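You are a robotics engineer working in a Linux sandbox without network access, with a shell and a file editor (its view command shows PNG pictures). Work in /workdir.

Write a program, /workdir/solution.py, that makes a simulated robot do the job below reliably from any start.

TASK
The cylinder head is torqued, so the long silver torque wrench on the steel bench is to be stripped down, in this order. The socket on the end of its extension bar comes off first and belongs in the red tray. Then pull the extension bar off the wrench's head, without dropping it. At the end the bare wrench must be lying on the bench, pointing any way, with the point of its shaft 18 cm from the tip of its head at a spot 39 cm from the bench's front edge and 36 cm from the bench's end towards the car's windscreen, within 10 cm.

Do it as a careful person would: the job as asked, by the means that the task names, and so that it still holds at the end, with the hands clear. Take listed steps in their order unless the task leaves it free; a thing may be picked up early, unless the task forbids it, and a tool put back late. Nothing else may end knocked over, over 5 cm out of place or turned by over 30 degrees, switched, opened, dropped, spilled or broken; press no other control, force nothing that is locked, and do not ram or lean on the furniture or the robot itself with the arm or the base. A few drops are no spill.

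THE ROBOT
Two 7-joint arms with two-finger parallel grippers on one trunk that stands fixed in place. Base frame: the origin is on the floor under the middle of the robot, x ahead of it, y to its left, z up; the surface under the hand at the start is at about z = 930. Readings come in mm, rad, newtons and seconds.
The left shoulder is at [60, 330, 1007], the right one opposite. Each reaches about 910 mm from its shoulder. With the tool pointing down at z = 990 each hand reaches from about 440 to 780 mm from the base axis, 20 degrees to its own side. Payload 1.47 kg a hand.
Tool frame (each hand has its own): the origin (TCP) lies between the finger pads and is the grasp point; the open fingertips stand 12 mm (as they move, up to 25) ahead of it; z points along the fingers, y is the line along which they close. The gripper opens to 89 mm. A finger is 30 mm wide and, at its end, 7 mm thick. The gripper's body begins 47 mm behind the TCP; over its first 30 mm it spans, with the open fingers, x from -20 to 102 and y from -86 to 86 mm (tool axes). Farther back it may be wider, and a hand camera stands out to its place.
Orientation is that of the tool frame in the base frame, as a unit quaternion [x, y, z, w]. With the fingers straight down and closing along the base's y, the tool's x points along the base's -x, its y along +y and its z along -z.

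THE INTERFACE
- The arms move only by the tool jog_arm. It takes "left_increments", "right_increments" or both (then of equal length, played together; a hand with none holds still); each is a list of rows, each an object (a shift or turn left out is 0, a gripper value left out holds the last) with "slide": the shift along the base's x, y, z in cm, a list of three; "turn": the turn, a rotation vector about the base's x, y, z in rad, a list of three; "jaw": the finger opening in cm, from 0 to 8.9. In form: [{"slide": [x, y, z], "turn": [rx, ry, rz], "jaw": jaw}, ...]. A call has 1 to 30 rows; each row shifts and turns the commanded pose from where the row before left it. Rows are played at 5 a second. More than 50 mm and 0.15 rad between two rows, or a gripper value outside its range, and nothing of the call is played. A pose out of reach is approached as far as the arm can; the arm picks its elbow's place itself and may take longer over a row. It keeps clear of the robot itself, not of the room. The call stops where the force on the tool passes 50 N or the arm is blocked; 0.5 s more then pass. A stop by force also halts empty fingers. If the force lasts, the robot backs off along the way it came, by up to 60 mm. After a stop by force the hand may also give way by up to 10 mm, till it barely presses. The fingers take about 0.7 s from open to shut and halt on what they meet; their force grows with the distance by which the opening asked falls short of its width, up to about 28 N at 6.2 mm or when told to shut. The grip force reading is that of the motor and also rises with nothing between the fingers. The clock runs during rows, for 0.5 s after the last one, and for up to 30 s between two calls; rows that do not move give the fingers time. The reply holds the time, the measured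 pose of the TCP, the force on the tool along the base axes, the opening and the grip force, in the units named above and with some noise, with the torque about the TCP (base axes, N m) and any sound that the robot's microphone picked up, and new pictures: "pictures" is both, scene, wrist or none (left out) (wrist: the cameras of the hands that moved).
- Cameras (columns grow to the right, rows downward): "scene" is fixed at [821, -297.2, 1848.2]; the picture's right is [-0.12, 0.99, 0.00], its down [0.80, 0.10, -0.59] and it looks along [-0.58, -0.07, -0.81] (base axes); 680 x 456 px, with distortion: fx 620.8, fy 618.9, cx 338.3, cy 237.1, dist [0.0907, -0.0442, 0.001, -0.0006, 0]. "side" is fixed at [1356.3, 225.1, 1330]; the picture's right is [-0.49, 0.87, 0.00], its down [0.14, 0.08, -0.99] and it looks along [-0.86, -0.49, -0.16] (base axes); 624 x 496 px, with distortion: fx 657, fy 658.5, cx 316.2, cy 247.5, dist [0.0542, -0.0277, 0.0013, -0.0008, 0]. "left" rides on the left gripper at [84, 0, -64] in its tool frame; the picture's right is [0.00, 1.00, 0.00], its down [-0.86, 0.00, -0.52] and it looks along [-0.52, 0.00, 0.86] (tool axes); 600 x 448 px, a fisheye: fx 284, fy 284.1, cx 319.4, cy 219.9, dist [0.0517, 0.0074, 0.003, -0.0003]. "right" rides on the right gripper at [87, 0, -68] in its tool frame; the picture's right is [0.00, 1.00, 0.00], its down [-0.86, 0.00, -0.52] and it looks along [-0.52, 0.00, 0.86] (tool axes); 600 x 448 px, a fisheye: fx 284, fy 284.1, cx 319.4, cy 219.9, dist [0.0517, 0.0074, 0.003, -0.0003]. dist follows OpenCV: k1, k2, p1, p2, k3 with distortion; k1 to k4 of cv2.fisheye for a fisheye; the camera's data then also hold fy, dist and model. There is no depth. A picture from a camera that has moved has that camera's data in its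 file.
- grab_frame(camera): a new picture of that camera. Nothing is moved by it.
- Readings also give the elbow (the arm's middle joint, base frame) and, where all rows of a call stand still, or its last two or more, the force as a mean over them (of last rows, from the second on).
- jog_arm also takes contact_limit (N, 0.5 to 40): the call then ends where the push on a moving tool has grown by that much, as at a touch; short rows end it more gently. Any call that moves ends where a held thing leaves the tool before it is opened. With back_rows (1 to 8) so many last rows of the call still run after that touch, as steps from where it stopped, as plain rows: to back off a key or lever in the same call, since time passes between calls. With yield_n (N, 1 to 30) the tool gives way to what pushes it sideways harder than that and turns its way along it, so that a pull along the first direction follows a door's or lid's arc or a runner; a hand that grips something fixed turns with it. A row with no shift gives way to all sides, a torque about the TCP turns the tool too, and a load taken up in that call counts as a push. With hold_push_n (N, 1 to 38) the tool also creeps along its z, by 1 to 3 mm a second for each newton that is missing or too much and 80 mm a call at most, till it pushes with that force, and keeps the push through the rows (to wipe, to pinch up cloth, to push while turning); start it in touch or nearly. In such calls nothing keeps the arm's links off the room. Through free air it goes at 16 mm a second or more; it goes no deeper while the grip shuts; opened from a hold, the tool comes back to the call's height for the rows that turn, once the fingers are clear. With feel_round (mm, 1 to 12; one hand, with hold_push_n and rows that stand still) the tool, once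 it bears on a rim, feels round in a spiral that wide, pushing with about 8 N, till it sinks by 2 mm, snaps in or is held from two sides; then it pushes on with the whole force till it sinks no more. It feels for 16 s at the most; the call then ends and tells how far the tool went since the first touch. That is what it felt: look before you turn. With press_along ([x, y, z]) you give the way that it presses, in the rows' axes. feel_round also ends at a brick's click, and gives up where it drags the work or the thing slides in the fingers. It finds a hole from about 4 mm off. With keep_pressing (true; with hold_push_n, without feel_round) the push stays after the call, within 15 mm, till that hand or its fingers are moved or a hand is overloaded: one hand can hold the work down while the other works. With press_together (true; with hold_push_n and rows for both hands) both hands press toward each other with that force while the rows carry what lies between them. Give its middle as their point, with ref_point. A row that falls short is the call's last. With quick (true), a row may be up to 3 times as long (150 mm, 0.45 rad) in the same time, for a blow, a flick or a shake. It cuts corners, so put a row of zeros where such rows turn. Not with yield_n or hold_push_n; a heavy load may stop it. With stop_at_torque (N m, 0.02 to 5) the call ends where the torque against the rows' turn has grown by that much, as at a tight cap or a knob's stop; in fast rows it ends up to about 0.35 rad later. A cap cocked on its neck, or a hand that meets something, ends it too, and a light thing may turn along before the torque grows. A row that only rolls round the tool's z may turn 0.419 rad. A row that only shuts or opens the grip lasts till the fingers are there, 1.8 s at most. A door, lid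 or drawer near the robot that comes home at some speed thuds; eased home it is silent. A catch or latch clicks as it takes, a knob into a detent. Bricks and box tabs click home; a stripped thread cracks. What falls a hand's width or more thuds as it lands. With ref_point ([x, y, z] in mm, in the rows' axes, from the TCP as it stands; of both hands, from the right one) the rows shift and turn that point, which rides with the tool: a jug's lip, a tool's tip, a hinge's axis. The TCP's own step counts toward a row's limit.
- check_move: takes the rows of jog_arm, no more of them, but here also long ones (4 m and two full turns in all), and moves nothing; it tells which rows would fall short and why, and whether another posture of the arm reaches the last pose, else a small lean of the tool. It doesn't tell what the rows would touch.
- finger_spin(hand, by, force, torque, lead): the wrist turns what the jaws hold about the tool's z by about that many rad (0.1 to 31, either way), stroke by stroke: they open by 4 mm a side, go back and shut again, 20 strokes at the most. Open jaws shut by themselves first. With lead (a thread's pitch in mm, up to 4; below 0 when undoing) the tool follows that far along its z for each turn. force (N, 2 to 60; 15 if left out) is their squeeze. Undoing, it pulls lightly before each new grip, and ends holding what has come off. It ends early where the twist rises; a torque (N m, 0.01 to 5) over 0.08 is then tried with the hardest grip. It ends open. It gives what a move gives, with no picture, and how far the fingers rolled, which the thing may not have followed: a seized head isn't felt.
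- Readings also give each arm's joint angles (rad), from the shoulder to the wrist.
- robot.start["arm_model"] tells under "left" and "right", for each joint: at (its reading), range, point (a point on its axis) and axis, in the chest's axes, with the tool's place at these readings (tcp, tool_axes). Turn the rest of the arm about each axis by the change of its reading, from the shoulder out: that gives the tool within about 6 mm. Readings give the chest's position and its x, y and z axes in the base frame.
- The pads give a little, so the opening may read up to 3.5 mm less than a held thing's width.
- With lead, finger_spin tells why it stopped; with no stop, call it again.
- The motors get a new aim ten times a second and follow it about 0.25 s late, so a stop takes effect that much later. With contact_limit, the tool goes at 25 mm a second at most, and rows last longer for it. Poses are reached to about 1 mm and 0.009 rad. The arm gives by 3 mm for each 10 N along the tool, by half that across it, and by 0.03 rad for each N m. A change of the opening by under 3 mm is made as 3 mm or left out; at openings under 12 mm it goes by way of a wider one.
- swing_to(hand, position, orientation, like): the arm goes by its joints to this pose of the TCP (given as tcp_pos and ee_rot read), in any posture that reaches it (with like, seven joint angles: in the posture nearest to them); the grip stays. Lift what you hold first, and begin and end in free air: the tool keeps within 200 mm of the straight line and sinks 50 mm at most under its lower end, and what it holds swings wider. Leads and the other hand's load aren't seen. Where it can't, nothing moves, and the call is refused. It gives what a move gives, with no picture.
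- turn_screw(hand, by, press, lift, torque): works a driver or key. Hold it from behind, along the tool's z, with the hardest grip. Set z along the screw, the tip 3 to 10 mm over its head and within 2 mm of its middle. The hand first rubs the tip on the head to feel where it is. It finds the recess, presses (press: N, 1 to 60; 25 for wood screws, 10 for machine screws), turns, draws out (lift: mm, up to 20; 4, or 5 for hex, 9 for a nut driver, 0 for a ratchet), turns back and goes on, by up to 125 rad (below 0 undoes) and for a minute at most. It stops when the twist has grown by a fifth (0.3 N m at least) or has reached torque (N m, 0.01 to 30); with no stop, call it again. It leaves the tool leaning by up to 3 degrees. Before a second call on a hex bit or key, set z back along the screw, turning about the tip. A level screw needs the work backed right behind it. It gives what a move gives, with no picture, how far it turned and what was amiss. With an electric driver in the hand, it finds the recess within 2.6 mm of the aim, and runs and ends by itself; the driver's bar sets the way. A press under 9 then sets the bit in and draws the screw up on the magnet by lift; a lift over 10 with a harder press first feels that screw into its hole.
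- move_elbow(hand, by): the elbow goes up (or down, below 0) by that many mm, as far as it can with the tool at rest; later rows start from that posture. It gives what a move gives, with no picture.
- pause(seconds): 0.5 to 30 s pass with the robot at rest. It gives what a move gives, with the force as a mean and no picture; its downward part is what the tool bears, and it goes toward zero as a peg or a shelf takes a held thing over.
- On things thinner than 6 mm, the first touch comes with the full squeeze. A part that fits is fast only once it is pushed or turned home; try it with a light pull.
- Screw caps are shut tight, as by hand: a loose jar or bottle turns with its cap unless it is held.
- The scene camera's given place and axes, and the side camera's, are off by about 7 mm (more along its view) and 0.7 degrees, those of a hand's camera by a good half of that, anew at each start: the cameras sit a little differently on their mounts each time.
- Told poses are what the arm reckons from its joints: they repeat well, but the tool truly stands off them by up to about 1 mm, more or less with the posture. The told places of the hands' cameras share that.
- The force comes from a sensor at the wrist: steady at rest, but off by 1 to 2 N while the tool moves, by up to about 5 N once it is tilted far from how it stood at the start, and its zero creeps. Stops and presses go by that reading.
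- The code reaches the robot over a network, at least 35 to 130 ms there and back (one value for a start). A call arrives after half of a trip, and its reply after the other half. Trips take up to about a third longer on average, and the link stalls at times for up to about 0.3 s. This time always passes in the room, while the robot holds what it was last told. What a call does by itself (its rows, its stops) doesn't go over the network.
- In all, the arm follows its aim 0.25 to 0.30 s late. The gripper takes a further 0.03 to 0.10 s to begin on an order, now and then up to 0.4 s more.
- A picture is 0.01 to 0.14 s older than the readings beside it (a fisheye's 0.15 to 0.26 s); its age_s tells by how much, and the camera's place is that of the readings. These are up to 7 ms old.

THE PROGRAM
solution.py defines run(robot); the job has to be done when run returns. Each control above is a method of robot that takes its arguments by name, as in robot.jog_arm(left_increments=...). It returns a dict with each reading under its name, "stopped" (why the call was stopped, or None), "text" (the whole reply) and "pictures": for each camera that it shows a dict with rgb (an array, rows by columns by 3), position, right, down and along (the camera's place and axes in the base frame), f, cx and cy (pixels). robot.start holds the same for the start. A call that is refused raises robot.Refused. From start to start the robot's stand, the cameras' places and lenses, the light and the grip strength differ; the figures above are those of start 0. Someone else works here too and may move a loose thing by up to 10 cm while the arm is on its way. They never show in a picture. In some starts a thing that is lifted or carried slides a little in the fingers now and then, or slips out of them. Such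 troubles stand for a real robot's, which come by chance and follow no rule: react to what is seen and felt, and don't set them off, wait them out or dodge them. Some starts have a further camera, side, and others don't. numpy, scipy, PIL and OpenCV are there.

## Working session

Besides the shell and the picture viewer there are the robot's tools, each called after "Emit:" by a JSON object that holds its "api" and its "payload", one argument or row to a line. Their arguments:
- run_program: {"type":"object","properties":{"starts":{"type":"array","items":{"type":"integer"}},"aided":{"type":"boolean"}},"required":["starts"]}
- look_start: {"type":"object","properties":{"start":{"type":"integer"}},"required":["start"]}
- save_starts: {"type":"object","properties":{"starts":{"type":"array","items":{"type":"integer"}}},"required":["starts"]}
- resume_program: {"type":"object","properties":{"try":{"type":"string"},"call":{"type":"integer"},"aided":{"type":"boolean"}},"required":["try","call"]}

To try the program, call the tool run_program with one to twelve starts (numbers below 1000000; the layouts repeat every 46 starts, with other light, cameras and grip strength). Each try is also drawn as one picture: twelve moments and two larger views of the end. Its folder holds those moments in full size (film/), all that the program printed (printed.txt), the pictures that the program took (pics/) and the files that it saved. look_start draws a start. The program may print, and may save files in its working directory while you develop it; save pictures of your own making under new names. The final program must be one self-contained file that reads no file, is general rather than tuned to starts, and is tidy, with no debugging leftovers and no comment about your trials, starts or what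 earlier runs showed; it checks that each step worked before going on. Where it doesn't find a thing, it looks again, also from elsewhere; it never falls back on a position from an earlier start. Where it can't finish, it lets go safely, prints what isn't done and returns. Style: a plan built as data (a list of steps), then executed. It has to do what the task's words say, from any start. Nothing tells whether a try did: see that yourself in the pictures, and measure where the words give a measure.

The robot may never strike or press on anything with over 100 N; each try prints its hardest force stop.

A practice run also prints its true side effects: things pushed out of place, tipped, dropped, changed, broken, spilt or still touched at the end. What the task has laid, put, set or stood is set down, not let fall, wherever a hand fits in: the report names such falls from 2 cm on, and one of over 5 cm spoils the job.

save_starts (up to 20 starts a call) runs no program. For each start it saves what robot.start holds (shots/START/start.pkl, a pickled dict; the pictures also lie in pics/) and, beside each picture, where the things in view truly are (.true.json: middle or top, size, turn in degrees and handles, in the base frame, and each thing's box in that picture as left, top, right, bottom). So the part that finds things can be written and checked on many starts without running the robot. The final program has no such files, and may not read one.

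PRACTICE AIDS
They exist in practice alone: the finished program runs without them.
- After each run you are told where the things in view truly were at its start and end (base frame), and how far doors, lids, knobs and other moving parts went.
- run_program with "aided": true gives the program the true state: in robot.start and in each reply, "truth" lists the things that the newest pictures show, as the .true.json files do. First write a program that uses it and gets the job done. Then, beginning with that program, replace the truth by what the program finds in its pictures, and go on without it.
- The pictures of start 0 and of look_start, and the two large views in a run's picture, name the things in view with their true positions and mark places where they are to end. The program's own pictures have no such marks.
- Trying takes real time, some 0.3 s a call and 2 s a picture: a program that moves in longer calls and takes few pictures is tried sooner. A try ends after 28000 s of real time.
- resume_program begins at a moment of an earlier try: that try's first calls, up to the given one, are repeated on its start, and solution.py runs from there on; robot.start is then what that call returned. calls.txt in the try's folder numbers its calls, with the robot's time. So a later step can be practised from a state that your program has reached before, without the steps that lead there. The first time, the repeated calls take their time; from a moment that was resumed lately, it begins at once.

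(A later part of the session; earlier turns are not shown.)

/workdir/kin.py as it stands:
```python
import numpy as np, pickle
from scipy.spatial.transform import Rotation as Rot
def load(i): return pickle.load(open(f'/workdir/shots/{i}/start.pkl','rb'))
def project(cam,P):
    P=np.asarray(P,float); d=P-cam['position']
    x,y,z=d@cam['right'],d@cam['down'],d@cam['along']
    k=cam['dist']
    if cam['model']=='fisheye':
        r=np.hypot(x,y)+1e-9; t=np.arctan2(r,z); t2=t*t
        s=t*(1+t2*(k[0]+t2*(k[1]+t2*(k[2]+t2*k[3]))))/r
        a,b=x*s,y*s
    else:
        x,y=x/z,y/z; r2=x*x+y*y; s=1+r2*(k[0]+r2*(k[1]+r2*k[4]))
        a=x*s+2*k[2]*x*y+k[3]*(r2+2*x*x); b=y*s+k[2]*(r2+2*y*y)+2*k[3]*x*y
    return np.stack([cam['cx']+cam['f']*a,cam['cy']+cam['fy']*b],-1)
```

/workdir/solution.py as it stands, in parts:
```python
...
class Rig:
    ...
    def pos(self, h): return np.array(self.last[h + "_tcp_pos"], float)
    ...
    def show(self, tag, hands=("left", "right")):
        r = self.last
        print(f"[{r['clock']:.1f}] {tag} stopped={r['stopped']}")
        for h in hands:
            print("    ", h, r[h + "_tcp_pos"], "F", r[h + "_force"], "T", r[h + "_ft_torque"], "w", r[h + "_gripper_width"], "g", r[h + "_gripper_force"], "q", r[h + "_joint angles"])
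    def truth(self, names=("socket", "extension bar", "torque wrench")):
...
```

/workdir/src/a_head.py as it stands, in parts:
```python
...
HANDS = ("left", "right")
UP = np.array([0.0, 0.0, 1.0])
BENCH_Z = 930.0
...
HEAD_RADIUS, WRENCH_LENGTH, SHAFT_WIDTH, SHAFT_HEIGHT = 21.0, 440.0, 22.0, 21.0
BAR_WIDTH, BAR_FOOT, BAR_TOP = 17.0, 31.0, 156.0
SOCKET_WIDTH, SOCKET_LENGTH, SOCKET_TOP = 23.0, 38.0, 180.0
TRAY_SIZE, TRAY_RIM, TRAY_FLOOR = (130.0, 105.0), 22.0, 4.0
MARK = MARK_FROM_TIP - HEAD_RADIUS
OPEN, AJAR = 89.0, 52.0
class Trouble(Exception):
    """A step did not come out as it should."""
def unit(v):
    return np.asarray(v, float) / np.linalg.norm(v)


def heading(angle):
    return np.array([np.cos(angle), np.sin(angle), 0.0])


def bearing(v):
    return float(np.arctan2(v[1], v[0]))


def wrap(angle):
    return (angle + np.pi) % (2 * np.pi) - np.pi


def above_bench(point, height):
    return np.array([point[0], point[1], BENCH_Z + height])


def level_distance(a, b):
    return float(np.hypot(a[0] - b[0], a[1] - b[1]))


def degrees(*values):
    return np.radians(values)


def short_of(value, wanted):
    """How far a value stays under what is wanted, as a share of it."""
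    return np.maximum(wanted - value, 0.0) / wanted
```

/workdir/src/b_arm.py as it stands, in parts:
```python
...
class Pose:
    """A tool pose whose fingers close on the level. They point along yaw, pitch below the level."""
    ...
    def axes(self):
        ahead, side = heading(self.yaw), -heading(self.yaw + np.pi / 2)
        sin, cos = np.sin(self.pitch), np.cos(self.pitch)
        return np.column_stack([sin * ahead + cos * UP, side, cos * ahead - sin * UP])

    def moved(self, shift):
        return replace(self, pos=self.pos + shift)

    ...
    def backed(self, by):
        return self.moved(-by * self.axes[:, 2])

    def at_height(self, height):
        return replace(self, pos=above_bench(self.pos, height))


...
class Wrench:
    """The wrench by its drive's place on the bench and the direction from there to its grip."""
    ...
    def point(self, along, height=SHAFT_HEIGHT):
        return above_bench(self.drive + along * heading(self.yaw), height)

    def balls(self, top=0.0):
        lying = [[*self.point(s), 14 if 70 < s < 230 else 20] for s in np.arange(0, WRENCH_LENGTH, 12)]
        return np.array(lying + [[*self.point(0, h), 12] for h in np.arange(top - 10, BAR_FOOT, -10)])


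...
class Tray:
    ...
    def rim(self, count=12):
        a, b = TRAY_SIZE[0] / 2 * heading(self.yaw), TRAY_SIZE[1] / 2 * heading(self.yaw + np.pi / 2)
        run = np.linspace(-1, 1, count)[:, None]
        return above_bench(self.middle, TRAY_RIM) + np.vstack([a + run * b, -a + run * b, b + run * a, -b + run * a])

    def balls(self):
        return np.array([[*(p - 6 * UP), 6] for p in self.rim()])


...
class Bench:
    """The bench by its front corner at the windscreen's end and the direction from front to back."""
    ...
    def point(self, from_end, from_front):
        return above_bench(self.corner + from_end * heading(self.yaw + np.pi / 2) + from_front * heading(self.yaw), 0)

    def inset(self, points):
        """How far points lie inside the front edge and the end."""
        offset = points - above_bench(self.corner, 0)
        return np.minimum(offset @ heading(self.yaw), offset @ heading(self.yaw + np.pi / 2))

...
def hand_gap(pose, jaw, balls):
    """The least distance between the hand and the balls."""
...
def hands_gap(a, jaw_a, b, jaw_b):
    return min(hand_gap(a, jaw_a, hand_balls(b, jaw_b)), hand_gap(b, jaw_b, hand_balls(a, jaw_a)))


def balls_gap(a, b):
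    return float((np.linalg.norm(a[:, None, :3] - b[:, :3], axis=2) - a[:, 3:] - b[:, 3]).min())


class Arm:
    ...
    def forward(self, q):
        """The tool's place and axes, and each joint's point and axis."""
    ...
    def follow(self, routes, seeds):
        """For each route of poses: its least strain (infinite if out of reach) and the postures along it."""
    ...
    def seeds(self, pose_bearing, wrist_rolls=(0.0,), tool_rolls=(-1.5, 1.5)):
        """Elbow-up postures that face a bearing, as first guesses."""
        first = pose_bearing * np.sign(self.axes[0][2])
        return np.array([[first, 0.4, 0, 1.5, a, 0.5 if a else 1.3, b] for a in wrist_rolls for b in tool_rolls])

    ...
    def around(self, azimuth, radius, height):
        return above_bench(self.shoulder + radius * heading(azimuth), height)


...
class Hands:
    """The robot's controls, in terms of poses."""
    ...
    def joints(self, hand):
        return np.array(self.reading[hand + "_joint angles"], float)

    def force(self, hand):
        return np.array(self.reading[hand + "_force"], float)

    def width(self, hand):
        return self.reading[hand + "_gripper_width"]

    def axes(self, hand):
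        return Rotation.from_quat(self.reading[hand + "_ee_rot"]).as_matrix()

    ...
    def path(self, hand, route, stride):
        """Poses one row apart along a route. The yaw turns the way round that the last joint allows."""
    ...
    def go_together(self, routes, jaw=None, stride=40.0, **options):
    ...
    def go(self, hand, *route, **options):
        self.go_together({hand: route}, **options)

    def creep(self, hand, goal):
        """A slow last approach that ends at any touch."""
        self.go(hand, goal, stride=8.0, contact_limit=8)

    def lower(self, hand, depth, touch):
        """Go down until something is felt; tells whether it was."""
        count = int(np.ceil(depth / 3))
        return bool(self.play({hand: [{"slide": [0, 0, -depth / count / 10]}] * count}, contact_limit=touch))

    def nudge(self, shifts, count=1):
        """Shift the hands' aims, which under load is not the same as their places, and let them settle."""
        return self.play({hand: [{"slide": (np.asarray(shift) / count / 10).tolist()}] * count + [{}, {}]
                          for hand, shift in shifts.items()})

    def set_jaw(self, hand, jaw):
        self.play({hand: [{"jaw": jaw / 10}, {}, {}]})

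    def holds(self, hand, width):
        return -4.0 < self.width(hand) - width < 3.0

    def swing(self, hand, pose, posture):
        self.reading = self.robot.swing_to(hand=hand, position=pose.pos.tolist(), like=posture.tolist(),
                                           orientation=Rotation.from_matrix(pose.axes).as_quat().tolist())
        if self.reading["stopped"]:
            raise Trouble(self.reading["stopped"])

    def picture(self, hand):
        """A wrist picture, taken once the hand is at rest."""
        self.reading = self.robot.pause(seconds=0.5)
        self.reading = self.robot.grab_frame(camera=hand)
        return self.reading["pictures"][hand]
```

```bash
cd /workdir; cat >> src/b_arm.py <<'E'
def crowding(gap, wanted):
    """The cost of passing something with this gap."""
    return 6 * short_of(gap, wanted) ** 2 if gap > 3 else np.inf


def easiest(hands, hand, routes, jaw, obstacles, costs=None):
    """Of the routes from where the hand stands, the one that is best within reach and clear."""
    arm = hands.arms[hand]
    paths = [hands.path(hand, route, 30.0) for route in routes]
    paths = [[path[i] for i in np.linspace(0, len(path) - 1, 15)[1:].round().astype(int)] for path in paths]
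    strain, trails = arm.follow(paths, hands.joints(hand)[None])
    cost = strain + (0 if costs is None else np.asarray(costs))
    best, least = None, np.inf
    for k in np.argsort(cost):
        if cost[k] >= least:
            break
        gap = min(min(hand_gap(pose, jaw, obstacles), balls_gap(arm.balls(q), obstacles))
                  for pose, q in zip(paths[k], trails[k]))
        if cost[k] + crowding(gap, 25) < least:
            best, least = routes[k], cost[k] + crowding(gap, 25)
    if best is None:
        raise Trouble(f"the {hand} hand has no clear way there")
    return best


E
cat > src/d_job.py <<'E'
# ---------------------------------------------------------------- choosing two grips that fit together

BAR_GRIP_HEIGHT, BAR_AHEAD = 96.0, 10.0
SOCKET_GRIP_HEIGHT, SHAFT_GRIP_HEIGHT = 173.0, 29.0
LOOK_HEIGHT, DRAW = 300.0, 42.0


@dataclass(frozen=True)
class Grip:
    """A way to take hold: the poses that lead there, the last being the grip, and a posture for each."""
    hand: str
    route: list
    postures: np.ndarray
    cost: float

    @property
    def pose(self):
        return self.route[-1]


def other(hand):
    return HANDS[1 - HANDS.index(hand)]


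def ranked_grips(hands, hand, routes, seeds, obstacles, costs):
    arm, partner = hands.arms[hand], hands.arms[other(hand)]
    foot = partner.balls(partner.rest)[:8]
    strain, trails = arm.follow([route[::-1] for route in routes], seeds)
    grips = []
    for route, trail, cost in zip(routes, trails, strain + costs):
        if np.isfinite(cost):
            gap = min(hand_gap(pose, AJAR, foot) for pose in route)
            gap = min(gap, *(balls_gap(arm.balls(q), foot) for q in trail))
            cost += crowding(gap, 40) + crowding(hand_gap(route[-1], AJAR, obstacles), 10)
            grips.append(Grip(hand, route, trail[::-1], cost))
    return sorted((grip for grip in grips if grip.cost < 8), key=lambda grip: grip.cost)


def bar_grips(hands, hand, wrench, tray):
    """Level grips on the bar. The hand comes in low from its own side, with its wrist bent sideways."""
    arm, middle = hands.arms[hand], wrench.point(0, BAR_GRIP_HEIGHT)
    facing, aside, routes = arm.azimuth(middle), 0.25 * arm.outward, []
    for skew in degrees(-52, -44, -36, -28, -22, -17, 17, 22, 28, 36, 44, 52):
        for pitch in degrees(4, 9):
            grip = Pose(middle - BAR_AHEAD * heading(facing + skew), facing + skew, pitch)
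            ready = grip.backed(75).raised(10)
            azimuth, radius = arm.azimuth(ready.pos), min(level_distance(ready.pos, arm.shoulder), 580)
            gate = replace(grip, pos=arm.around(azimuth, radius, 170))
            standby = Pose(arm.around(aside, 540, 340), aside + grip.yaw - azimuth, pitch)
            routes.append([standby, gate, ready, grip])
    obstacles = np.vstack([tray.balls(), wrench.balls()])
    return ranked_grips(hands, hand, routes, arm.seeds(facing, (-2, -1, 1, 2), (-2, 2)), obstacles, 0)


def socket_grips(hands, hand, wrench, tray):
    """Grips on the socket from above, leaning as far as the reach needs."""
    arm, top = hands.arms[hand], wrench.point(0, SOCKET_GRIP_HEIGHT)
    poses = [Pose(top, arm.azimuth(top) + skew, pitch)
             for skew in np.radians(np.arange(-135, 136, 15)) for pitch in degrees(56, 66, 78, 90, 102)]
    leans = np.array([(pose.pitch - np.pi / 2) ** 2 for pose in poses])
    routes = [[pose.backed(100), pose.raised(DRAW), pose] for pose in poses]
    return ranked_grips(hands, hand, routes, arm.seeds(arm.azimuth(top)), tray.balls(), 0.5 * leans)


def shaft_grips(hands, hand, wrench, tray):
    """Grips on the shaft from above; the nearer the head, the less force it takes to hold the wrench down."""
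    arm, places = hands.arms[hand], np.arange(85.0, 190.0, 15.0)
    poses = [Pose(wrench.point(along, SHAFT_GRIP_HEIGHT), wrench.yaw + flip, pitch)
             for along in places for flip, pitch in np.radians([(0, 90), (0, 99), (180, 90), (180, 75)])]
    levers = np.array([level_distance(pose.pos, wrench.drive) / 100 for pose in poses])
    routes = [[pose.at_height(230), pose] for pose in poses]
    return ranked_grips(hands, hand, routes, arm.seeds(arm.azimuth(poses[0].pos)), tray.balls(), levers ** 2)


def grips_gap(hands, level, upper, bar):
    """The least room between the level hand on the bar and the other hand, as they grip and pull."""
    level_arm, upper_arm = hands.arms[level.hand].balls(level.postures[-1]), hands.arms[upper.hand].balls(upper.postures[-1])
    gaps = [hands_gap(level.pose, BAR_WIDTH, upper.pose, AJAR - 8), balls_gap(level_arm, upper_arm),
            hand_gap(level.pose, AJAR, upper_arm), hand_gap(upper.pose, AJAR, level_arm)]
    if bar is not None:
        gaps += [hands_gap(level.pose.raised(DRAW), BAR_WIDTH, upper.pose, SHAFT_WIDTH), hand_gap(upper.pose, AJAR, bar)]
    return min(gaps)


def best_pair(hands, levels, uppers, bar=None):
    """The cheapest grip on the bar and grip of the other hand that leave each other room, with their cost."""
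    best = (np.inf, None, None)
    for level in levels[:8]:
        for upper in uppers[:70]:
            if level.cost + upper.cost >= best[0]:
                break
            cost = level.cost + upper.cost + crowding(grips_gap(hands, level, upper, bar), 22)
            if cost < best[0]:
                best = (cost, level, upper)
    return best


# ---------------------------------------------------------------- the job

class Job:
    """What is known of the bench and the parts, and the actions that the plan is made of."""

    def __init__(self, robot):
        self.hands = Hands(robot)
        self.bench = self.tray = self.wrench = None
        self.clutter = np.empty((0, 3))
        self.bar_hand = self.top_hand = self.level = self.upper = None
        self.stack = SOCKET_TOP

    # ---- looking

    def rest_pose(self, hand, azimuth=None):
        arm = self.hands.arms[hand]
        azimuth = 0.25 * arm.outward if azimuth is None else azimuth
        return Pose(arm.around(azimuth, 330, 380), azimuth, np.radians(68))

    def survey(self):
        pictures = []
        for azimuth in degrees(0, -48, 48):
            self.hands.go_together({hand: [self.rest_pose(hand, azimuth)] for hand in HANDS}, jaw=OPEN)
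            pictures += [self.hands.picture(hand) for hand in HANDS]
        self.hands.go_together({hand: [self.rest_pose(hand)] for hand in HANDS})
        self.bench, self.tray, self.wrench, self.clutter = stub_survey(self, pictures)
        shoulders = [self.hands.arms[hand].shoulder for hand in HANDS]
        self.top_hand = HANDS[int(np.argmin([level_distance(s, self.bench.spot) for s in shoulders]))]
        self.bar_hand = other(self.top_hand)

    def obstacles(self, hand):
        return np.vstack([self.hands.balls(other(hand)), self.wrench.balls(self.stack)])

    def look_at(self, hand, target, skew=0.0):
        """A picture of the target from above, with the hand turned by about skew from facing it."""
        facing, routes, costs = self.hands.arms[hand].azimuth(target), [], []
        for share in (1.0, 0.6, 0.2):
            for pitch in degrees(45, 55, 65, 75, 85):
                pose = Pose(target, facing + share * skew, pitch)
                pose = pose.moved(-30 * pose.axes[:, 0])
                pose = pose.backed((BENCH_Z + LOOK_HEIGHT - pose.pos[2]) / np.sin(pitch))
                routes.append([self.hands.pose(hand).at_height(LOOK_HEIGHT), pose])
                costs.append(1 - share + 2 * (pitch - 1.25) ** 2)
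        self.hands.go(hand, *easiest(self.hands, hand, routes, OPEN, self.obstacles(hand), costs), jaw=OPEN)
        return self.hands.picture(hand)

    def study_wrench(self):
        top = self.wrench.point(0, self.stack)
        pictures = [self.look_at(self.top_hand, self.wrench.point(MARK))]
        pictures += [self.look_at(self.top_hand, top, skew) for skew in degrees(-70, 70)]
        self.wrench = stub_wrench(self, pictures)

    # ---- two hands

    def choose_grips(self):
        hands, wrench = self.hands, self.wrench
        levels = bar_grips(hands, self.bar_hand, wrench, self.tray)
        if self.stack == SOCKET_TOP:
            cost, self.level, self.upper = best_pair(hands, levels, socket_grips(hands, self.top_hand, wrench, self.tray))
        else:
            bar = wrench.balls(BAR_TOP + DRAW)[len(wrench.balls()):]
            cost, self.level, self.upper = best_pair(hands, levels, shaft_grips(hands, self.top_hand, wrench, self.tray), bar)
        debug_grips(self, cost)
        if self.level is None:
            raise Trouble("the two hands cannot both get at the wrench")

    def take_bar(self):
        hands, hand = self.hands, self.bar_hand
        standby, gate, ready, grip = self.level.route
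        hands.go(self.top_hand, hands.pose(self.top_hand).at_height(LOOK_HEIGHT), self.upper.route[0].at_height(LOOK_HEIGHT))
        hands.swing(hand, standby, self.level.postures[0])
        debug(self, "standby", hand, self.level.postures[0])
        hands.go(hand, gate, ready, jaw=OPEN)
        debug(self, "ready", hand, self.level.postures[2])
        now = stub_wrench(self, [hands.picture(self.top_hand), hands.picture(hand)])
        if level_distance(now.drive, self.wrench.drive) > 6:
            self.wrench = now
            hands.go(hand, gate, standby)
            raise Trouble("the wrench has been moved")
        hands.go(hand, grip.backed(45), jaw=AJAR)
        hands.creep(hand, grip)
        hands.set_jaw(hand, 0)
        debug(self, "bar", hand, self.level.postures[3])
        if not hands.holds(hand, BAR_WIDTH):
            raise Trouble("the bar is not in the fingers")

    def take_upper(self, width):
        hands, hand, grip = self.hands, self.top_hand, self.upper.pose
        hands.go(hand, self.upper.route[0], grip.backed(45) if width == SOCKET_WIDTH else grip.raised(45), jaw=AJAR - 8)
        hands.picture(hand)
        hands.creep(hand, grip)
        hands.set_jaw(hand, 0)
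        debug(self, "upper", hand, self.upper.postures[-1])
        if not hands.holds(hand, width):
            raise Trouble("the fingers did not close on the part")

    def pull_apart(self, puller, holder, lever):
        """One hand pulls up while the other bears down, so that the wrench stays on the bench."""
        hands = self.hands
        free = {hand: hands.force(hand)[2] for hand in HANDS}
        floor = hands.pose(puller).pos[2]
        raised, pressed, peak = 0.0, 0.0, 0.0
        pull = push = 0.0
        while pull < 44 and raised < 60:
            press = float(np.clip(0.5 * (lever * (pull + 2) - push), 0, 3)) if push < 42 else 0.0
            hands.nudge({puller: 2.5 * UP, holder: -press * UP})
            raised, pressed = raised + 2.5, pressed + press
            pull, push = free[puller] - hands.force(puller)[2], hands.force(holder)[2] - free[holder]
            risen, peak = hands.pose(puller).pos[2] - floor, max(peak, pull)
            print("   pull", round(raised, 1), round(pressed, 1), "F", round(pull, 1), round(push, 1), "risen", round(risen, 1), round(hands.pose(holder).pos[2], 1), hands.width(puller), hands.reading["stopped"])
            if risen > 10 and pull < 5:
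                hands.nudge({puller: max(DRAW - raised, 0) * UP, holder: pressed * UP}, 3)
                print("PEAK", puller, round(peak, 1))
                return
        hands.nudge({puller: -raised * UP, holder: pressed * UP}, 3)
        raise Trouble("the part did not come off")

    # ---- the socket

    def pull_socket(self):
        self.take_upper(SOCKET_WIDTH)
        self.pull_apart(self.top_hand, self.bar_hand, 1.0)
        if not self.hands.holds(self.top_hand, SOCKET_WIDTH):
            raise Trouble("the socket slipped out of the fingers")
        self.stack = BAR_TOP

    def leave_bar(self):
        standby, gate, ready, _ = self.level.route
        self.hands.set_jaw(self.bar_hand, AJAR)
        self.hands.go(self.bar_hand, ready, stride=20.0)
        self.hands.go(self.bar_hand, gate, standby)

    def put_socket(self):
        hands, hand = self.hands, self.top_hand
        now, hang = hands.pose(hand), SOCKET_GRIP_HEIGHT - SOCKET_TOP + SOCKET_LENGTH
        routes, costs = [], []
        for turn in np.radians(np.arange(-180, 180, 20)):
            over = Pose(above_bench(self.tray.middle, 130), now.yaw + turn, now.pitch)
            routes.append([replace(now, pos=now.pos + 0.4 * (over.pos - now.pos) * [1, 1, 0]), over, over.at_height(TRAY_FLOOR + hang)])
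            costs.append(0.1 * abs(turn))
        aside, over, down = easiest(hands, hand, routes, AJAR, self.obstacles(hand), costs)
        hands.go(hand, aside, over, stride=25.0)
        debug(self, "over tray", hand)
        self.tray = stub_tray(self, [hands.picture(hand)])
        down = replace(down, pos=above_bench(self.tray.middle, TRAY_FLOOR + hang))
        hands.go(hand, down.raised(35), down.raised(14), stride=15.0)
        print("touch", hands.lower(hand, 24, 3), hands.pose(hand).pos)
        hands.set_jaw(hand, AJAR - 8)
        hands.go(hand, down.raised(120))
        hands.picture(hand)

    # ---- the bar

    def pull_bar(self):
        self.take_upper(SHAFT_WIDTH)
        held_at = level_distance(self.upper.pose.pos, self.wrench.drive)
        self.pull_apart(self.bar_hand, self.top_hand, WRENCH_LENGTH / (WRENCH_LENGTH - held_at) * 0.8)
        if not self.hands.holds(self.bar_hand, BAR_WIDTH):
            raise Trouble("the bar slipped out of the fingers")
        self.stack = 0.0

    def lay_bar(self):
        hands, hand, arm = self.hands, self.bar_hand, self.hands.arms[self.bar_hand]
        now = hands.pose(hand)
        placed = Wrench(self.bench.spot - MARK * heading(self.wrench.yaw), self.wrench.yaw)
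        taken = np.vstack([self.clutter, self.tray.rim(), self.wrench.balls()[:, :3], placed.balls()[:, :3]])
        routes, costs = [], []
        for from_end in np.arange(90, 1000, 35):
            for from_front in np.arange(90, 400, 35):
                spot = self.bench.point(from_end, from_front)
                if not 400 < level_distance(spot, arm.shoulder) < 680:
                    continue
                for skew in degrees(-40, 0, 40):
                    yaw = arm.azimuth(spot) + skew
                    line = spot + np.linspace(-65, 65, 5)[:, None] * heading(yaw)
                    room = min(np.linalg.norm((line[:, None] - taken)[..., :2], axis=2).min(), self.bench.inset(line).min())
                    if room > 35:
                        over = Pose(above_bench(spot, 140), yaw, now.pitch + np.pi / 2)
                        routes.append([now.backed(90), replace(over, pitch=now.pitch + 0.8), over.at_height(70)])
                        costs.append(6 * short_of(room, 100) ** 2 + level_distance(spot, now.pos) / 500)
        keep = np.argsort(costs)[:60]
        route = easiest(hands, hand, [routes[k] for k in keep], BAR_WIDTH, hands.balls(other(hand)), np.array(costs)[keep])
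        hands.go(hand, *route, stride=25.0)
        debug(self, "over lay", hand)
        hands.go(hand, route[-1].at_height(40), stride=12.0)
        print("touch", hands.lower(hand, 24, 3), hands.pose(hand).pos)
        hands.set_jaw(hand, AJAR)
        hands.go(hand, route[-1].at_height(150))
        hands.picture(hand)
        hands.go(hand, route[-1].at_height(230), self.rest_pose(hand), jaw=OPEN)

    # ---- the wrench

    def carry_wrench(self):
        hands, hand = self.hands, self.top_hand
        hands.set_jaw(hand, AJAR - 8)
        grip = replace(self.upper.pose, pos=self.wrench.point(MARK, SHAFT_GRIP_HEIGHT), pitch=np.pi / 2)
        hands.go(hand, hands.pose(hand).raised(40), grip.raised(40))
        hands.creep(hand, grip)
        free = hands.force(hand)
        hands.set_jaw(hand, 0)
        hands.nudge({hand: 22 * UP}, 4)
        debug(self, "lifted", hand)
        print("weight", free - hands.force(hand), hands.reading[hand + "_ft_torque"])
        now, routes, costs = hands.pose(hand), [], []
        for short in np.arange(0, 61, 10):
            goal = self.bench.spot + short * unit((now.pos - self.bench.spot) * [1, 1, 0])
            routes.append([replace(grip, pos=np.array([goal[0], goal[1], now.pos[2]]))])
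            costs.append(3 * (short / 40) ** 2)
        hands.go(hand, *easiest(hands, hand, routes, SHAFT_WIDTH, hands.balls(other(hand)), costs), stride=15.0)
        debug(self, "carried", hand)
        hands.nudge({hand: -22 * UP}, 8)
        debug(self, "set", hand)
        hands.set_jaw(hand, AJAR)
        here = hands.pose(hand)
        hands.go(hand, here.raised(15), replace(here, pos=here.pos + 100 * UP + 60 * unit((hands.arms[hand].shoulder - here.pos) * [1, 1, 0])))
        self.look_at(hand, self.bench.spot)
        self.look_at(hand, self.tray.middle)


def run(robot):
    job = Job(robot)
    dev_hook(job)
    job.survey()
    for _ in range(3):
        try:
            job.study_wrench()
            job.choose_grips()
            job.take_bar()
            break
        except Trouble as trouble:
            print("TROUBLE", trouble)
    job.pull_socket()
    job.leave_bar()
    job.put_socket()
    job.wrench = stub_wrench(job, [job.look_at(job.top_hand, job.wrench.point(60))])
    job.choose_grips()
    job.take_bar()
    job.pull_bar()
    job.lay_bar()
    job.carry_wrench()
E
cat > src/x_dev.py <<'E'


# ---------------- dev only
import pickle
KNOWN = {}
LOG = []
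def dev_hook(job):
    np.set_printoptions(precision=2, suppress=True, linewidth=170)
    hands = job.hands
    plain = hands.picture
    def note(r):
        for t in r.get("truth", []):
            key = t["name"] if t["name"] != "cam bearing cap" else t["name"] + str(t["yaw"])
            if key in KNOWN and "centre" in t and np.linalg.norm(np.subtract(t["centre"], KNOWN[key]["centre"])) > 8 and t["name"] not in ("torque wrench grip",):
                print("   MOVED", round(r["clock"], 1), key, KNOWN[key]["centre"], "->", t["centre"], t.get("yaw"), t.get("tilt"))
            KNOWN[key] = t
    note(hands.robot.start)
    def picture(hand):
        p = plain(hand)
        note(hands.reading)
        LOG.append({"hand": hand, "pic": {k: v for k, v in p.items()}, "truth": dict(KNOWN), "stack": job.stack,
                    "reading": {k: v for k, v in hands.reading.items() if k not in ("pictures", "text")}})
        pickle.dump(LOG[-1], open(f"log{len(LOG) - 1:02d}.pkl", "wb"))
        return p
    hands.picture = picture

def stub_wrench(job, pictures):
    yaw = np.radians(KNOWN["torque wrench"]["yaw"])
    bar, body = np.array(KNOWN["extension bar"]["centre"]), np.array(KNOWN["torque wrench"]["centre"])
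    return Wrench(above_bench(bar, 0), bearing(body - bar))

def stub_tray(job, pictures):
    return Tray(above_bench(KNOWN["red tray"]["centre"], 0), np.radians(KNOWN["red tray"]["yaw"]))

def stub_survey(job, pictures):
    m = KNOWN["steel bench middle"]
    yaw = np.radians(m["yaw"] + 90)
    bench = Bench(np.array(m["top"]) - 390 * heading(yaw) - 360 * heading(yaw + np.pi / 2), yaw)
    things = [t["centre"] for k, t in KNOWN.items() if "centre" in t and not any(w in k for w in ("wrench", "socket", "extension", "red tray"))]
    return bench, stub_tray(job, pictures), stub_wrench(job, pictures), np.array(things)

def debug(job, tag, hand, planned=None):
    r = job.hands.reading
    print(f"[{r['clock']:.0f}]", tag, hand, r[hand + "_tcp_pos"], "F", r[hand + "_force"], "w", r[hand + "_gripper_width"], "g", r[hand + "_gripper_force"], "q", np.array(r[hand + "_joint angles"]),
          "" if planned is None else planned, "wrist z", job.hands.arms[hand].forward(job.hands.joints(hand)[None])[2][0, 4, 2].round())

def debug_grips(job, cost):
    if job.level is None:
        print("no grips"); return
    az = job.hands.arms[job.level.hand].azimuth(job.wrench.drive); az2 = job.hands.arms[job.upper.hand].azimuth(job.wrench.drive)
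    print("grips", round(cost, 2), "level", np.degrees([wrap(job.level.pose.yaw - az), job.level.pose.pitch]), round(job.level.cost, 2), "upper", np.degrees([wrap(job.upper.pose.yaw - az2), job.upper.pose.pitch]),
          round(level_distance(job.upper.pose.pos, job.wrench.drive)), round(job.upper.cost, 2), "gap", round(grips_gap(job.hands, job.level, job.upper, None)))
E
cat src/a_head.py src/b_arm.py src/d_job.py src/x_dev.py > solution.py
cat > t_plan.py <<'E'
from solution import *
from kin import load
import time, types
np.set_printoptions(precision=2,suppress=True,linewidth=170)
for i,H,P,bar,yaw,tr in [(0,'left','right',(425,-427),-135,(230,-428)),(1,'right','left',(356,496),-45,(357,302)),(2,'left','right',(602,49),-90,(465,-90))]:
    job=Job(types.SimpleNamespace(start=load(i))); job.bar_hand,job.top_hand=H,P
    job.wrench=Wrench(above_bench(bar,0),np.radians(yaw)); job.tray=Tray(above_bench(tr,0),np.radians(yaw))
    for st in (SOCKET_TOP,BAR_TOP):
        job.stack=st; t=time.time(); job.choose_grips(); print('   ',time.time()-t)
E
python3 t_plan.py
```

```text
grips 0.07 level [-28.   4.] 0.07 upper [-90.  90.] 0 0.0 gap 29
    0.22529935836791992
grips 1.35 level [-44.   4.] 0.12 upper [-120.13   99.  ] 100 1.0 gap 18
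    0.29724931716918945
grips 0.23 level [22.  9.] 0.23 upper [60. 90.] 0 0.0 gap 23
    0.21899199485778809
grips 2.1 level [-17.   4.] 0.41 upper [-74.32  99.  ] 115 1.32 gap 17
    0.4669663906097412
grips 0.21 level [-52.   4.] 0.03 upper [45. 56.] 0 0.18 gap 22
    0.2976253032684326
grips 1.95 level [-44.   4.] 0.03 upper [55.03 75.  ] 130 1.92 gap 22
    0.17602777481079102
```

Emit:
{"api": "run_program", "payload": {
  "starts": [0,1,2],
  "aided": true
}}

```text
start 0: the program crashed; ended at 8 s after 5 calls; force stops 0; side effects: none; picture: runs/005_start0/film.png
truly, at the start (base frame, mm): extension bar middle [425.0, -426.0, 1024.0], turned -135.0 degrees; socket middle [425.0, -427.0, 1091.0], turned -135.0 degrees; red tray middle [230.0, -428.0, 941.0], turned -135.0 degrees; torque wrench middle [315.0, -534.0, 956.0], turned -135.0 degrees; steel bench middle top [389.0, -672.0, 930.0], turned -135.0 degrees; cam bearing cap middle [551.0, -629.0, 941.0], turned -126.0 degrees; cam bearing cap middle [499.0, -696.0, 941.0], turned -139.0 degrees; cam bearing cap middle [617.0, -575.0, 941.0], turned -149.0 degrees; cam bearing cap middle [436.0, -754.0, 941.0], turned -118.0 degrees; torque wrench grip middle [145.0, -704.0, 947.0], turned to 360.0 degrees (shut 0.0, open 2448.0)
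truly, at the end (base frame, mm): extension bar middle [425.0, -426.0, 1024.0], turned -135.0 degrees; socket middle [425.0, -427.0, 1091.0], turned -135.0 degrees; red tray middle [230.0, -428.0, 941.0], turned -135.0 degrees; torque wrench middle [315.0, -534.0, 956.0], turned -135.0 degrees; steel bench middle top [389.0, -672.0, 930.0], turned -135.0 degrees
truly, parts that move: torque wrench grip turns from 0 (shut) to 2448 (open) degrees: 360 at the start, 360 to 360 on the way, 360 at the end
Traceback (most recent call last):
  File "solution.py", line 716, in run
    job.survey()
    ~~~~~~~~~~^^
  File "solution.py", line 515, in survey
    self.hands.go_together({hand: [self.rest_pose(hand, azimuth)] for hand in HANDS}, jaw=OPEN)
    ~~~~~~~~~~~~~~~~~~~~~~^^^^^^^^^^^^^^^^^^^^^^^^^^^^^^^^^^^^^^^^^^^^^^^^^^^^^^^^^^^^^^^^^^^^^
  File "solution.py", line 327, in go_together
    rows = {hand: self.rows(hand, self.path(hand, route, stride), jaw) for hand, route in routes.items()}
                                  ~~~~~~~~~^^^^^^^^^^^^^^^^^^^^^
  File "solution.py", line 290, in path
    arm, q = self.arms[hand], self.joints(hand)
                              ~~~~~~~~~~~^^^^^^
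  File "solution.py", line 267, in joints
    return np.array(self.reading[hand + "_joint angles"], float)
                    ~~~~~~~~~~~~^^^^^^^^^^^^^^^^^^^^^^^^
KeyError: 'left_joint angles'

start 1: the program crashed; ended at 8 s after 5 calls; force stops 0; side effects: none; picture: runs/005_start1/film.png
truly, at the start (base frame, mm): extension bar middle [355.0, 495.0, 1024.0], turned -45.0 degrees; socket middle [356.0, 496.0, 1091.0], turned -45.0 degrees; red tray middle [357.0, 302.0, 941.0], turned -46.0 degrees; torque wrench middle [463.0, 386.0, 956.0], turned -45.0 degrees; steel bench middle top [601.0, 460.0, 930.0], turned -45.0 degrees
truly, at the end (base frame, mm): extension bar middle [355.0, 495.0, 1024.0], turned -45.0 degrees; socket middle [356.0, 496.0, 1091.0], turned -45.0 degrees; red tray middle [357.0, 302.0, 941.0], turned -46.0 degrees; torque wrench middle [463.0, 386.0, 956.0], turned -45.0 degrees; steel bench middle top [601.0, 460.0, 930.0], turned -45.0 degrees
truly, parts that move: torque wrench grip turns from 0 (shut) to 2448 (open) degrees: 360 at the start, 360 to 360 on the way, 360 at the end
Traceback (most recent call last):
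  File "solution.py", line 716, in run
    job.survey()
    ~~~~~~~~~~^^
  File "solution.py", line 515, in survey
    self.hands.go_together({hand: [self.rest_pose(hand, azimuth)] for hand in HANDS}, jaw=OPEN)
    ~~~~~~~~~~~~~~~~~~~~~~^^^^^^^^^^^^^^^^^^^^^^^^^^^^^^^^^^^^^^^^^^^^^^^^^^^^^^^^^^^^^^^^^^^^^
  File "solution.py", line 327, in go_together
    rows = {hand: self.rows(hand, self.path(hand, route, stride), jaw) for hand, route in routes.items()}
                                  ~~~~~~~~~^^^^^^^^^^^^^^^^^^^^^
  File "solution.py", line 290, in path
    arm, q = self.arms[hand], self.joints(hand)
                              ~~~~~~~~~~~^^^^^^
  File "solution.py", line 267, in joints
    return np.array(self.reading[hand + "_joint angles"], float)
                    ~~~~~~~~~~~~^^^^^^^^^^^^^^^^^^^^^^^^
KeyError: 'left_joint angles'

start 2: the program crashed; ended at 9 s after 5 calls; force stops 0; side effects: none; picture: runs/005_start2/film.png
truly, at the start (base frame, mm): extension bar middle [601.0, 49.0, 1024.0], turned -90.0 degrees; socket middle [602.0, 49.0, 1091.0], turned -90.0 degrees; red tray middle [465.0, -90.0, 941.0], turned -90.0 degrees; torque wrench middle [600.0, -105.0, 956.0], turned -90.0 degrees; steel bench middle top [750.0, -150.0, 930.0], turned -90.0 degrees; torque wrench grip middle [600.0, -346.0, 947.0], turned to 360.0 degrees (shut 0.0, open 2448.0)
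truly, at the end (base frame, mm): extension bar middle [601.0, 49.0, 1024.0], turned -90.0 degrees; socket middle [602.0, 49.0, 1091.0], turned -90.0 degrees; red tray middle [465.0, -90.0, 941.0], turned -90.0 degrees; torque wrench middle [600.0, -105.0, 956.0], turned -90.0 degrees; steel bench middle top [750.0, -150.0, 930.0], turned -90.0 degrees; torque wrench grip middle [600.0, -346.0, 947.0], turned to 360.0 degrees (shut 0.0, open 2448.0)
truly, parts that move: torque wrench grip turns from 0 (shut) to 2448 (open) degrees: 360 at the start, 360 to 360 on the way, 360 at the end
Traceback (most recent call last):
  File "solution.py", line 716, in run
    job.survey()
    ~~~~~~~~~~^^
  File "solution.py", line 515, in survey
    self.hands.go_together({hand: [self.rest_pose(hand, azimuth)] for hand in HANDS}, jaw=OPEN)
    ~~~~~~~~~~~~~~~~~~~~~~^^^^^^^^^^^^^^^^^^^^^^^^^^^^^^^^^^^^^^^^^^^^^^^^^^^^^^^^^^^^^^^^^^^^^
  File "solution.py", line 327, in go_together
    rows = {hand: self.rows(hand, self.path(hand, route, stride), jaw) for hand, route in routes.items()}
                                  ~~~~~~~~~^^^^^^^^^^^^^^^^^^^^^
  File "solution.py", line 290, in path
    arm, q = self.arms[hand], self.joints(hand)
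                              ~~~~~~~~~~~^^^^^^
  File "solution.py", line 267, in joints
    return np.array(self.reading[hand + "_joint angles"], float)
                    ~~~~~~~~~~~~^^^^^^^^^^^^^^^^^^^^^^^^
KeyError: 'left_joint angles'
```

```bash
cd /workdir; python3 - <<'E'
import re
s=open('src/b_arm.py').read()
s=s.replace('''        self.reading = self.robot.grab_frame(camera=hand)
        return self.reading["pictures"][hand]
''','''        return self.robot.grab_frame(camera=hand)["pictures"][hand]
''')
open('src/b_arm.py','w').write(s)
s=open('src/x_dev.py').read()
s=s.replace('''        p = plain(hand)
        note(hands.reading)
''','''        hands.reading = hands.robot.pause(seconds=0.5)
        r = hands.robot.grab_frame(camera=hand)
        p = r["pictures"][hand]
        note(r)
''').replace('round(r["clock"], 1), key','round(hands.reading["clock"], 1), key')
open('src/x_dev.py','w').write(s)
E
cat src/a_head.py src/b_arm.py src/d_job.py src/x_dev.py > solution.py
```

```text
(no output)
```

Emit:
{"api": "run_program", "payload": {
  "starts": [1],
  "aided": true
}}

```text
start 1: the program crashed; ended at 155 s after 103 calls; force stops 0; side effects: torque wrench is still touched; extension is still touched; picture: runs/006_start1/film.png
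truly, at the start (base frame, mm): extension bar middle [355.0, 495.0, 1024.0], turned -45.0 degrees; socket middle [356.0, 496.0, 1091.0], turned -45.0 degrees; red tray middle [357.0, 302.0, 941.0], turned -46.0 degrees; torque wrench middle [463.0, 386.0, 956.0], turned -45.0 degrees; steel bench middle top [601.0, 460.0, 930.0], turned -45.0 degrees
truly, at the end (base frame, mm): extension bar middle [357.0, 500.0, 1024.0], turned -46.0 degrees; socket middle [358.0, 302.0, 953.0], turned -46.0 degrees; red tray middle [357.0, 302.0, 941.0], turned -46.0 degrees; torque wrench middle [462.0, 387.0, 956.0], turned -46.0 degrees; steel bench middle top [601.0, 460.0, 930.0], turned -45.0 degrees; cam bearing cap middle [558.0, 622.0, 941.0], turned -36.0 degrees; cam bearing cap middle [626.0, 569.0, 941.0], turned -49.0 degrees; cam bearing cap middle [504.0, 688.0, 941.0], turned -59.0 degrees; cam bearing cap middle [684.0, 507.0, 941.0], turned -28.0 degrees; torque wrench grip middle [629.0, 213.0, 947.0], turned to 360.3 degrees (shut 0.0, open 2448.0); sanding block middle [198.0, 806.0, 941.0], turned 35.0 degrees
truly, parts that move: torque wrench grip turns from 0 (shut) to 2448 (open) degrees: 360 at the start, 360 to 360.3 on the way, 360.3 at the end
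  0.57  2.46] wrist z 1118.0
[117] bar right [349.6, 488.6, 1026.9] F [-0.7, -0.2, 0.6] w 16.0 g 27.8 q [ 1.27  0.96 -0.02  0.94 -2.2   0.41  2.29] [ 1.23  0.97  0.06  0.94 -2.24  0.43  2.26] wrist z 1093.0
[124] upper left [436.2, 415.0, 958.7] F [-0.8, -0.5, -0.1] w 21.2 g 27.4 q [ 0.43 -0.23 -0.54  2.26 -0.26  1.2  -0.78] [-0.16 -0.2   0.    2.26 -0.14  1.17 -0.89] wrist z 1211.0
   pull 2.5 1.1 F 4.6 3.2 risen -0.2 958.7 16.0 None
   pull 5.0 3.1 F 10.8 8.0 risen -0.2 958.7 16.0 None
   pull 7.5 6.0 F 12.7 13.7 risen -0.2 958.7 16.0 None
   pull 10.0 7.1 F 13.4 16.5 risen -0.2 958.7 16.0 None
   pull 12.5 7.2 F 13.4 15.9 risen -0.2 958.7 16.0 None
   pull 15.0 7.6 F 13.5 16.3 risen -0.1 958.7 16.0 None
   pull 17.5 7.8 F 13.6 16.3 risen -0.1 958.7 16.0 None
   pull 20.0 8.1 F 13.7 18.2 risen -0.1 958.7 16.0 None
   pull 22.5 8.1 F 13.6 18.0 risen 0.0 958.7 16.0 None
   pull 25.0 8.1 F 13.7 18.0 risen 0.0 958.6 16.0 None
   pull 27.5 8.1 F 13.6 17.6 risen 0.1 958.6 16.0 None
   pull 30.0 8.1 F 13.7 17.9 risen 0.1 958.6 16.0 None
   pull 32.5 8.1 F 0.8 1.1 risen 0.2 958.6 16.0 stopped in row 3 (right hand): the arm was blocked; the commanded pose is now the measured one
   pull 35.0 9.1 F 1.8 4.2 risen 0.0 958.5 16.0 None
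   pull 37.5 9.1 F 5.3 3.4 risen 0.1 958.5 16.0 None
   pull 40.0 11.3 F 6.8 8.6 risen 0.1 958.5 16.0 None
   pull 42.5 11.8 F 8.4 9.7 risen 0.2 958.5 16.0 None
   pull 45.0 12.6 F 7.4 12.2 risen 0.2 958.4 16.0 None
   pull 47.5 12.6 F 7.7 12.9 risen 0.3 958.4 16.0 None
   pull 50.0 12.6 F 7.8 12.7 risen 0.3 958.4 16.0 None
   pull 52.5 12.6 F 8.0 10.9 risen 0.4 958.4 16.0 None
   pull 55.0 12.6 F 8.0 11.7 risen 0.4 958.4 16.0 None
   pull 57.5 12.6 F 8.3 11.2 risen 0.5 958.3 16.0 None
   pull 60.0 12.6 F 8.2 11.9 risen 0.6 958.3 16.0 None
Traceback (most recent call last):
  File "solution.py", line 730, in run
    job.pull_bar()
    ~~~~~~~~~~~~^^
  File "solution.py", line 648, in pull_bar
    self.pull_apart(self.bar_hand, self.top_hand, WRENCH_LENGTH / (WRENCH_LENGTH - held_at) * 0.8)
    ~~~~~~~~~~~~~~~^^^^^^^^^^^^^^^^^^^^^^^^^^^^^^^^^^^^^^^^^^^^^^^^^^^^^^^^^^^^^^^^^^^^^^^^^^^^^^^
  File "solution.py", line 607, in pull_apart
    raise Trouble("the part did not come off")
<run_path>.Trouble: the part did not come off
```

```bash
cd /workdir; head -36 runs/006_start1/printed.txt | cut -c1-230
```

```text
grips 0.22 level [22.  9.] 0.22 upper [60. 90.] 0 0.0 gap 23
[41] standby right [583.8, -463.3, 1270.3] F [0.1, -0.8, 0.2] w 88.8 g 0.1 q [ 0.32 -0.46 -0.49  2.15  1.34  0.26 -1.6 ] [ 0.33 -0.46 -0.5   2.15  1.34  0.26 -1.6 ] wrist z 1311.0
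[46] ready right [356.7, 410.4, 1046.9] F [-0.3, 0.0, 1.0] w 88.8 g 0.1 q [ 0.98  0.65  0.2   1.38  1.98  0.49 -2.24] [ 0.88  0.67  0.35  1.36  1.94  0.43 -2.27] wrist z 1133.0
[54] bar right [355.7, 484.6, 1026.9] F [-0.9, -0.2, 0.7] w 16.0 g 27.7 q [ 1.11  0.97  0.15  0.92  1.81  0.4  -2.02] [ 1.07  0.98  0.24  0.91  1.74  0.36 -2.03] wrist z 1097.0
[60] upper left [355.0, 494.5, 1102.6] F [2.6, -0.1, 0.1] w 23.2 g 28.3 q [-0.34 -0.47 -0.12  2.1  -0.06  1.51  1.11] [-0.52 -0.46  0.01  2.09  0.    1.51  1.04] wrist z 1349.0
   pull 2.5 1.0 F 5.2 0.9 risen -0.1 1026.9 23.2 None
   pull 5.0 4.0 F 8.5 3.0 risen 0.0 1026.9 23.2 None
   pull 7.5 7.0 F 13.5 5.0 risen 0.2 1027.0 23.2 None
   pull 10.0 10.0 F 16.8 7.7 risen 0.4 1027.0 23.2 None
   pull 12.5 13.0 F 20.1 10.1 risen 0.8 1027.4 23.2 None
   pull 15.0 16.0 F 22.4 12.8 risen 1.8 1028.0 23.2 None
   pull 17.5 19.0 F 0.8 14.4 risen 18.2 1026.3 23.2 None
PEAK left 22.4
[82] over tray left [357.3, 301.5, 1060.1] F [0.2, -0.2, -0.7] w 23.2 g 27.8 q [-0.19 -0.63  0.2   2.32  0.12  1.45  1.52]  wrist z 1308.0
   MOVED 82.8 socket [356.0, 496.0, 1091.0] -> [357.0, 302.0, 1048.0] -46.0 0
touch True [357.7 301.5 965.2]
   MOVED 90.4 socket [357.0, 302.0, 1048.0] -> [358.0, 302.0, 953.0] -46.0 0
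grips 2.16 level [-17.   4.] 0.43 upper [-74.99  99.  ] 115 1.32 gap 16
[103] standby right [583.4, -463.7, 1269.6] F [0.2, -1.3, 0.0] w 52.0 g 0.0 q [ 0.85 -0.63 -0.73  2.21 -1.99  0.85  1.67] [ 0.91 -0.67 -0.75  2.21 -2.01  0.89  1.65] wrist z 1295.0
[109] ready right [303.4, 429.7, 1041.9] F [-0.4, 0.1, 1.0] w 88.8 g 0.1 q [ 1.37  0.64 -0.07  1.43 -2.34  0.55  2.49] [ 1.31  0.63  0.01  1.43 -2.36  0.57  2.46] wrist z 1118.0
[117] bar right [349.6, 488.6, 1026.9] F [-0.7, -0.2, 0.6] w 16.0 g 27.8 q [ 1.27  0.96 -0.02  0.94 -2.2   0.41  2.29] [ 1.23  0.97  0.06  0.94 -2.24  0.43  2.26] wrist z 1093.0
[124] upper left [436.2, 415.0, 958.7] F [-0.8, -0.5, -0.1] w 21.2 g 27.4 q [ 0.43 -0.23 -0.54  2.26 -0.26  1.2  -0.78] [-0.16 -0.2   0.    2.26 -0.14  1.17 -0.89] wrist z 1211.0
   pull 2.5 1.1 F 4.6 3.2 risen -0.2 958.7 16.0 None
   pull 5.0 3.1 F 10.8 8.0 risen -0.2 958.7 16.0 None
   pull 7.5 6.0 F 12.7 13.7 risen -0.2 958.7 16.0 None
   pull 10.0 7.1 F 13.4 16.5 risen -0.2 958.7 16.0 None
   pull 12.5 7.2 F 13.4 15.9 risen -0.2 958.7 16.0 None
   pull 15.0 7.6 F 13.5 16.3 risen -0.1 958.7 16.0 None
   pull 17.5 7.8 F 13.6 16.3 risen -0.1 958.7 16.0 None
   pull 20.0 8.1 F 13.7 18.2 risen -0.1 958.7 16.0 None
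   pull 22.5 8.1 F 13.6 18.0 risen 0.0 958.7 16.0 None
   pull 25.0 8.1 F 13.7 18.0 risen 0.0 958.6 16.0 None
   pull 27.5 8.1 F 13.6 17.6 risen 0.1 958.6 16.0 None
   pull 30.0 8.1 F 13.7 17.9 risen 0.1 958.6 16.0 None
   pull 32.5 8.1 F 0.8 1.1 risen 0.2 958.6 16.0 stopped in row 3 (right hand): the arm was blocked; the commanded pose is now the measured one
   pull 35.0 9.1 F 1.8 4.2 risen 0.0 958.5 16.0 None
```

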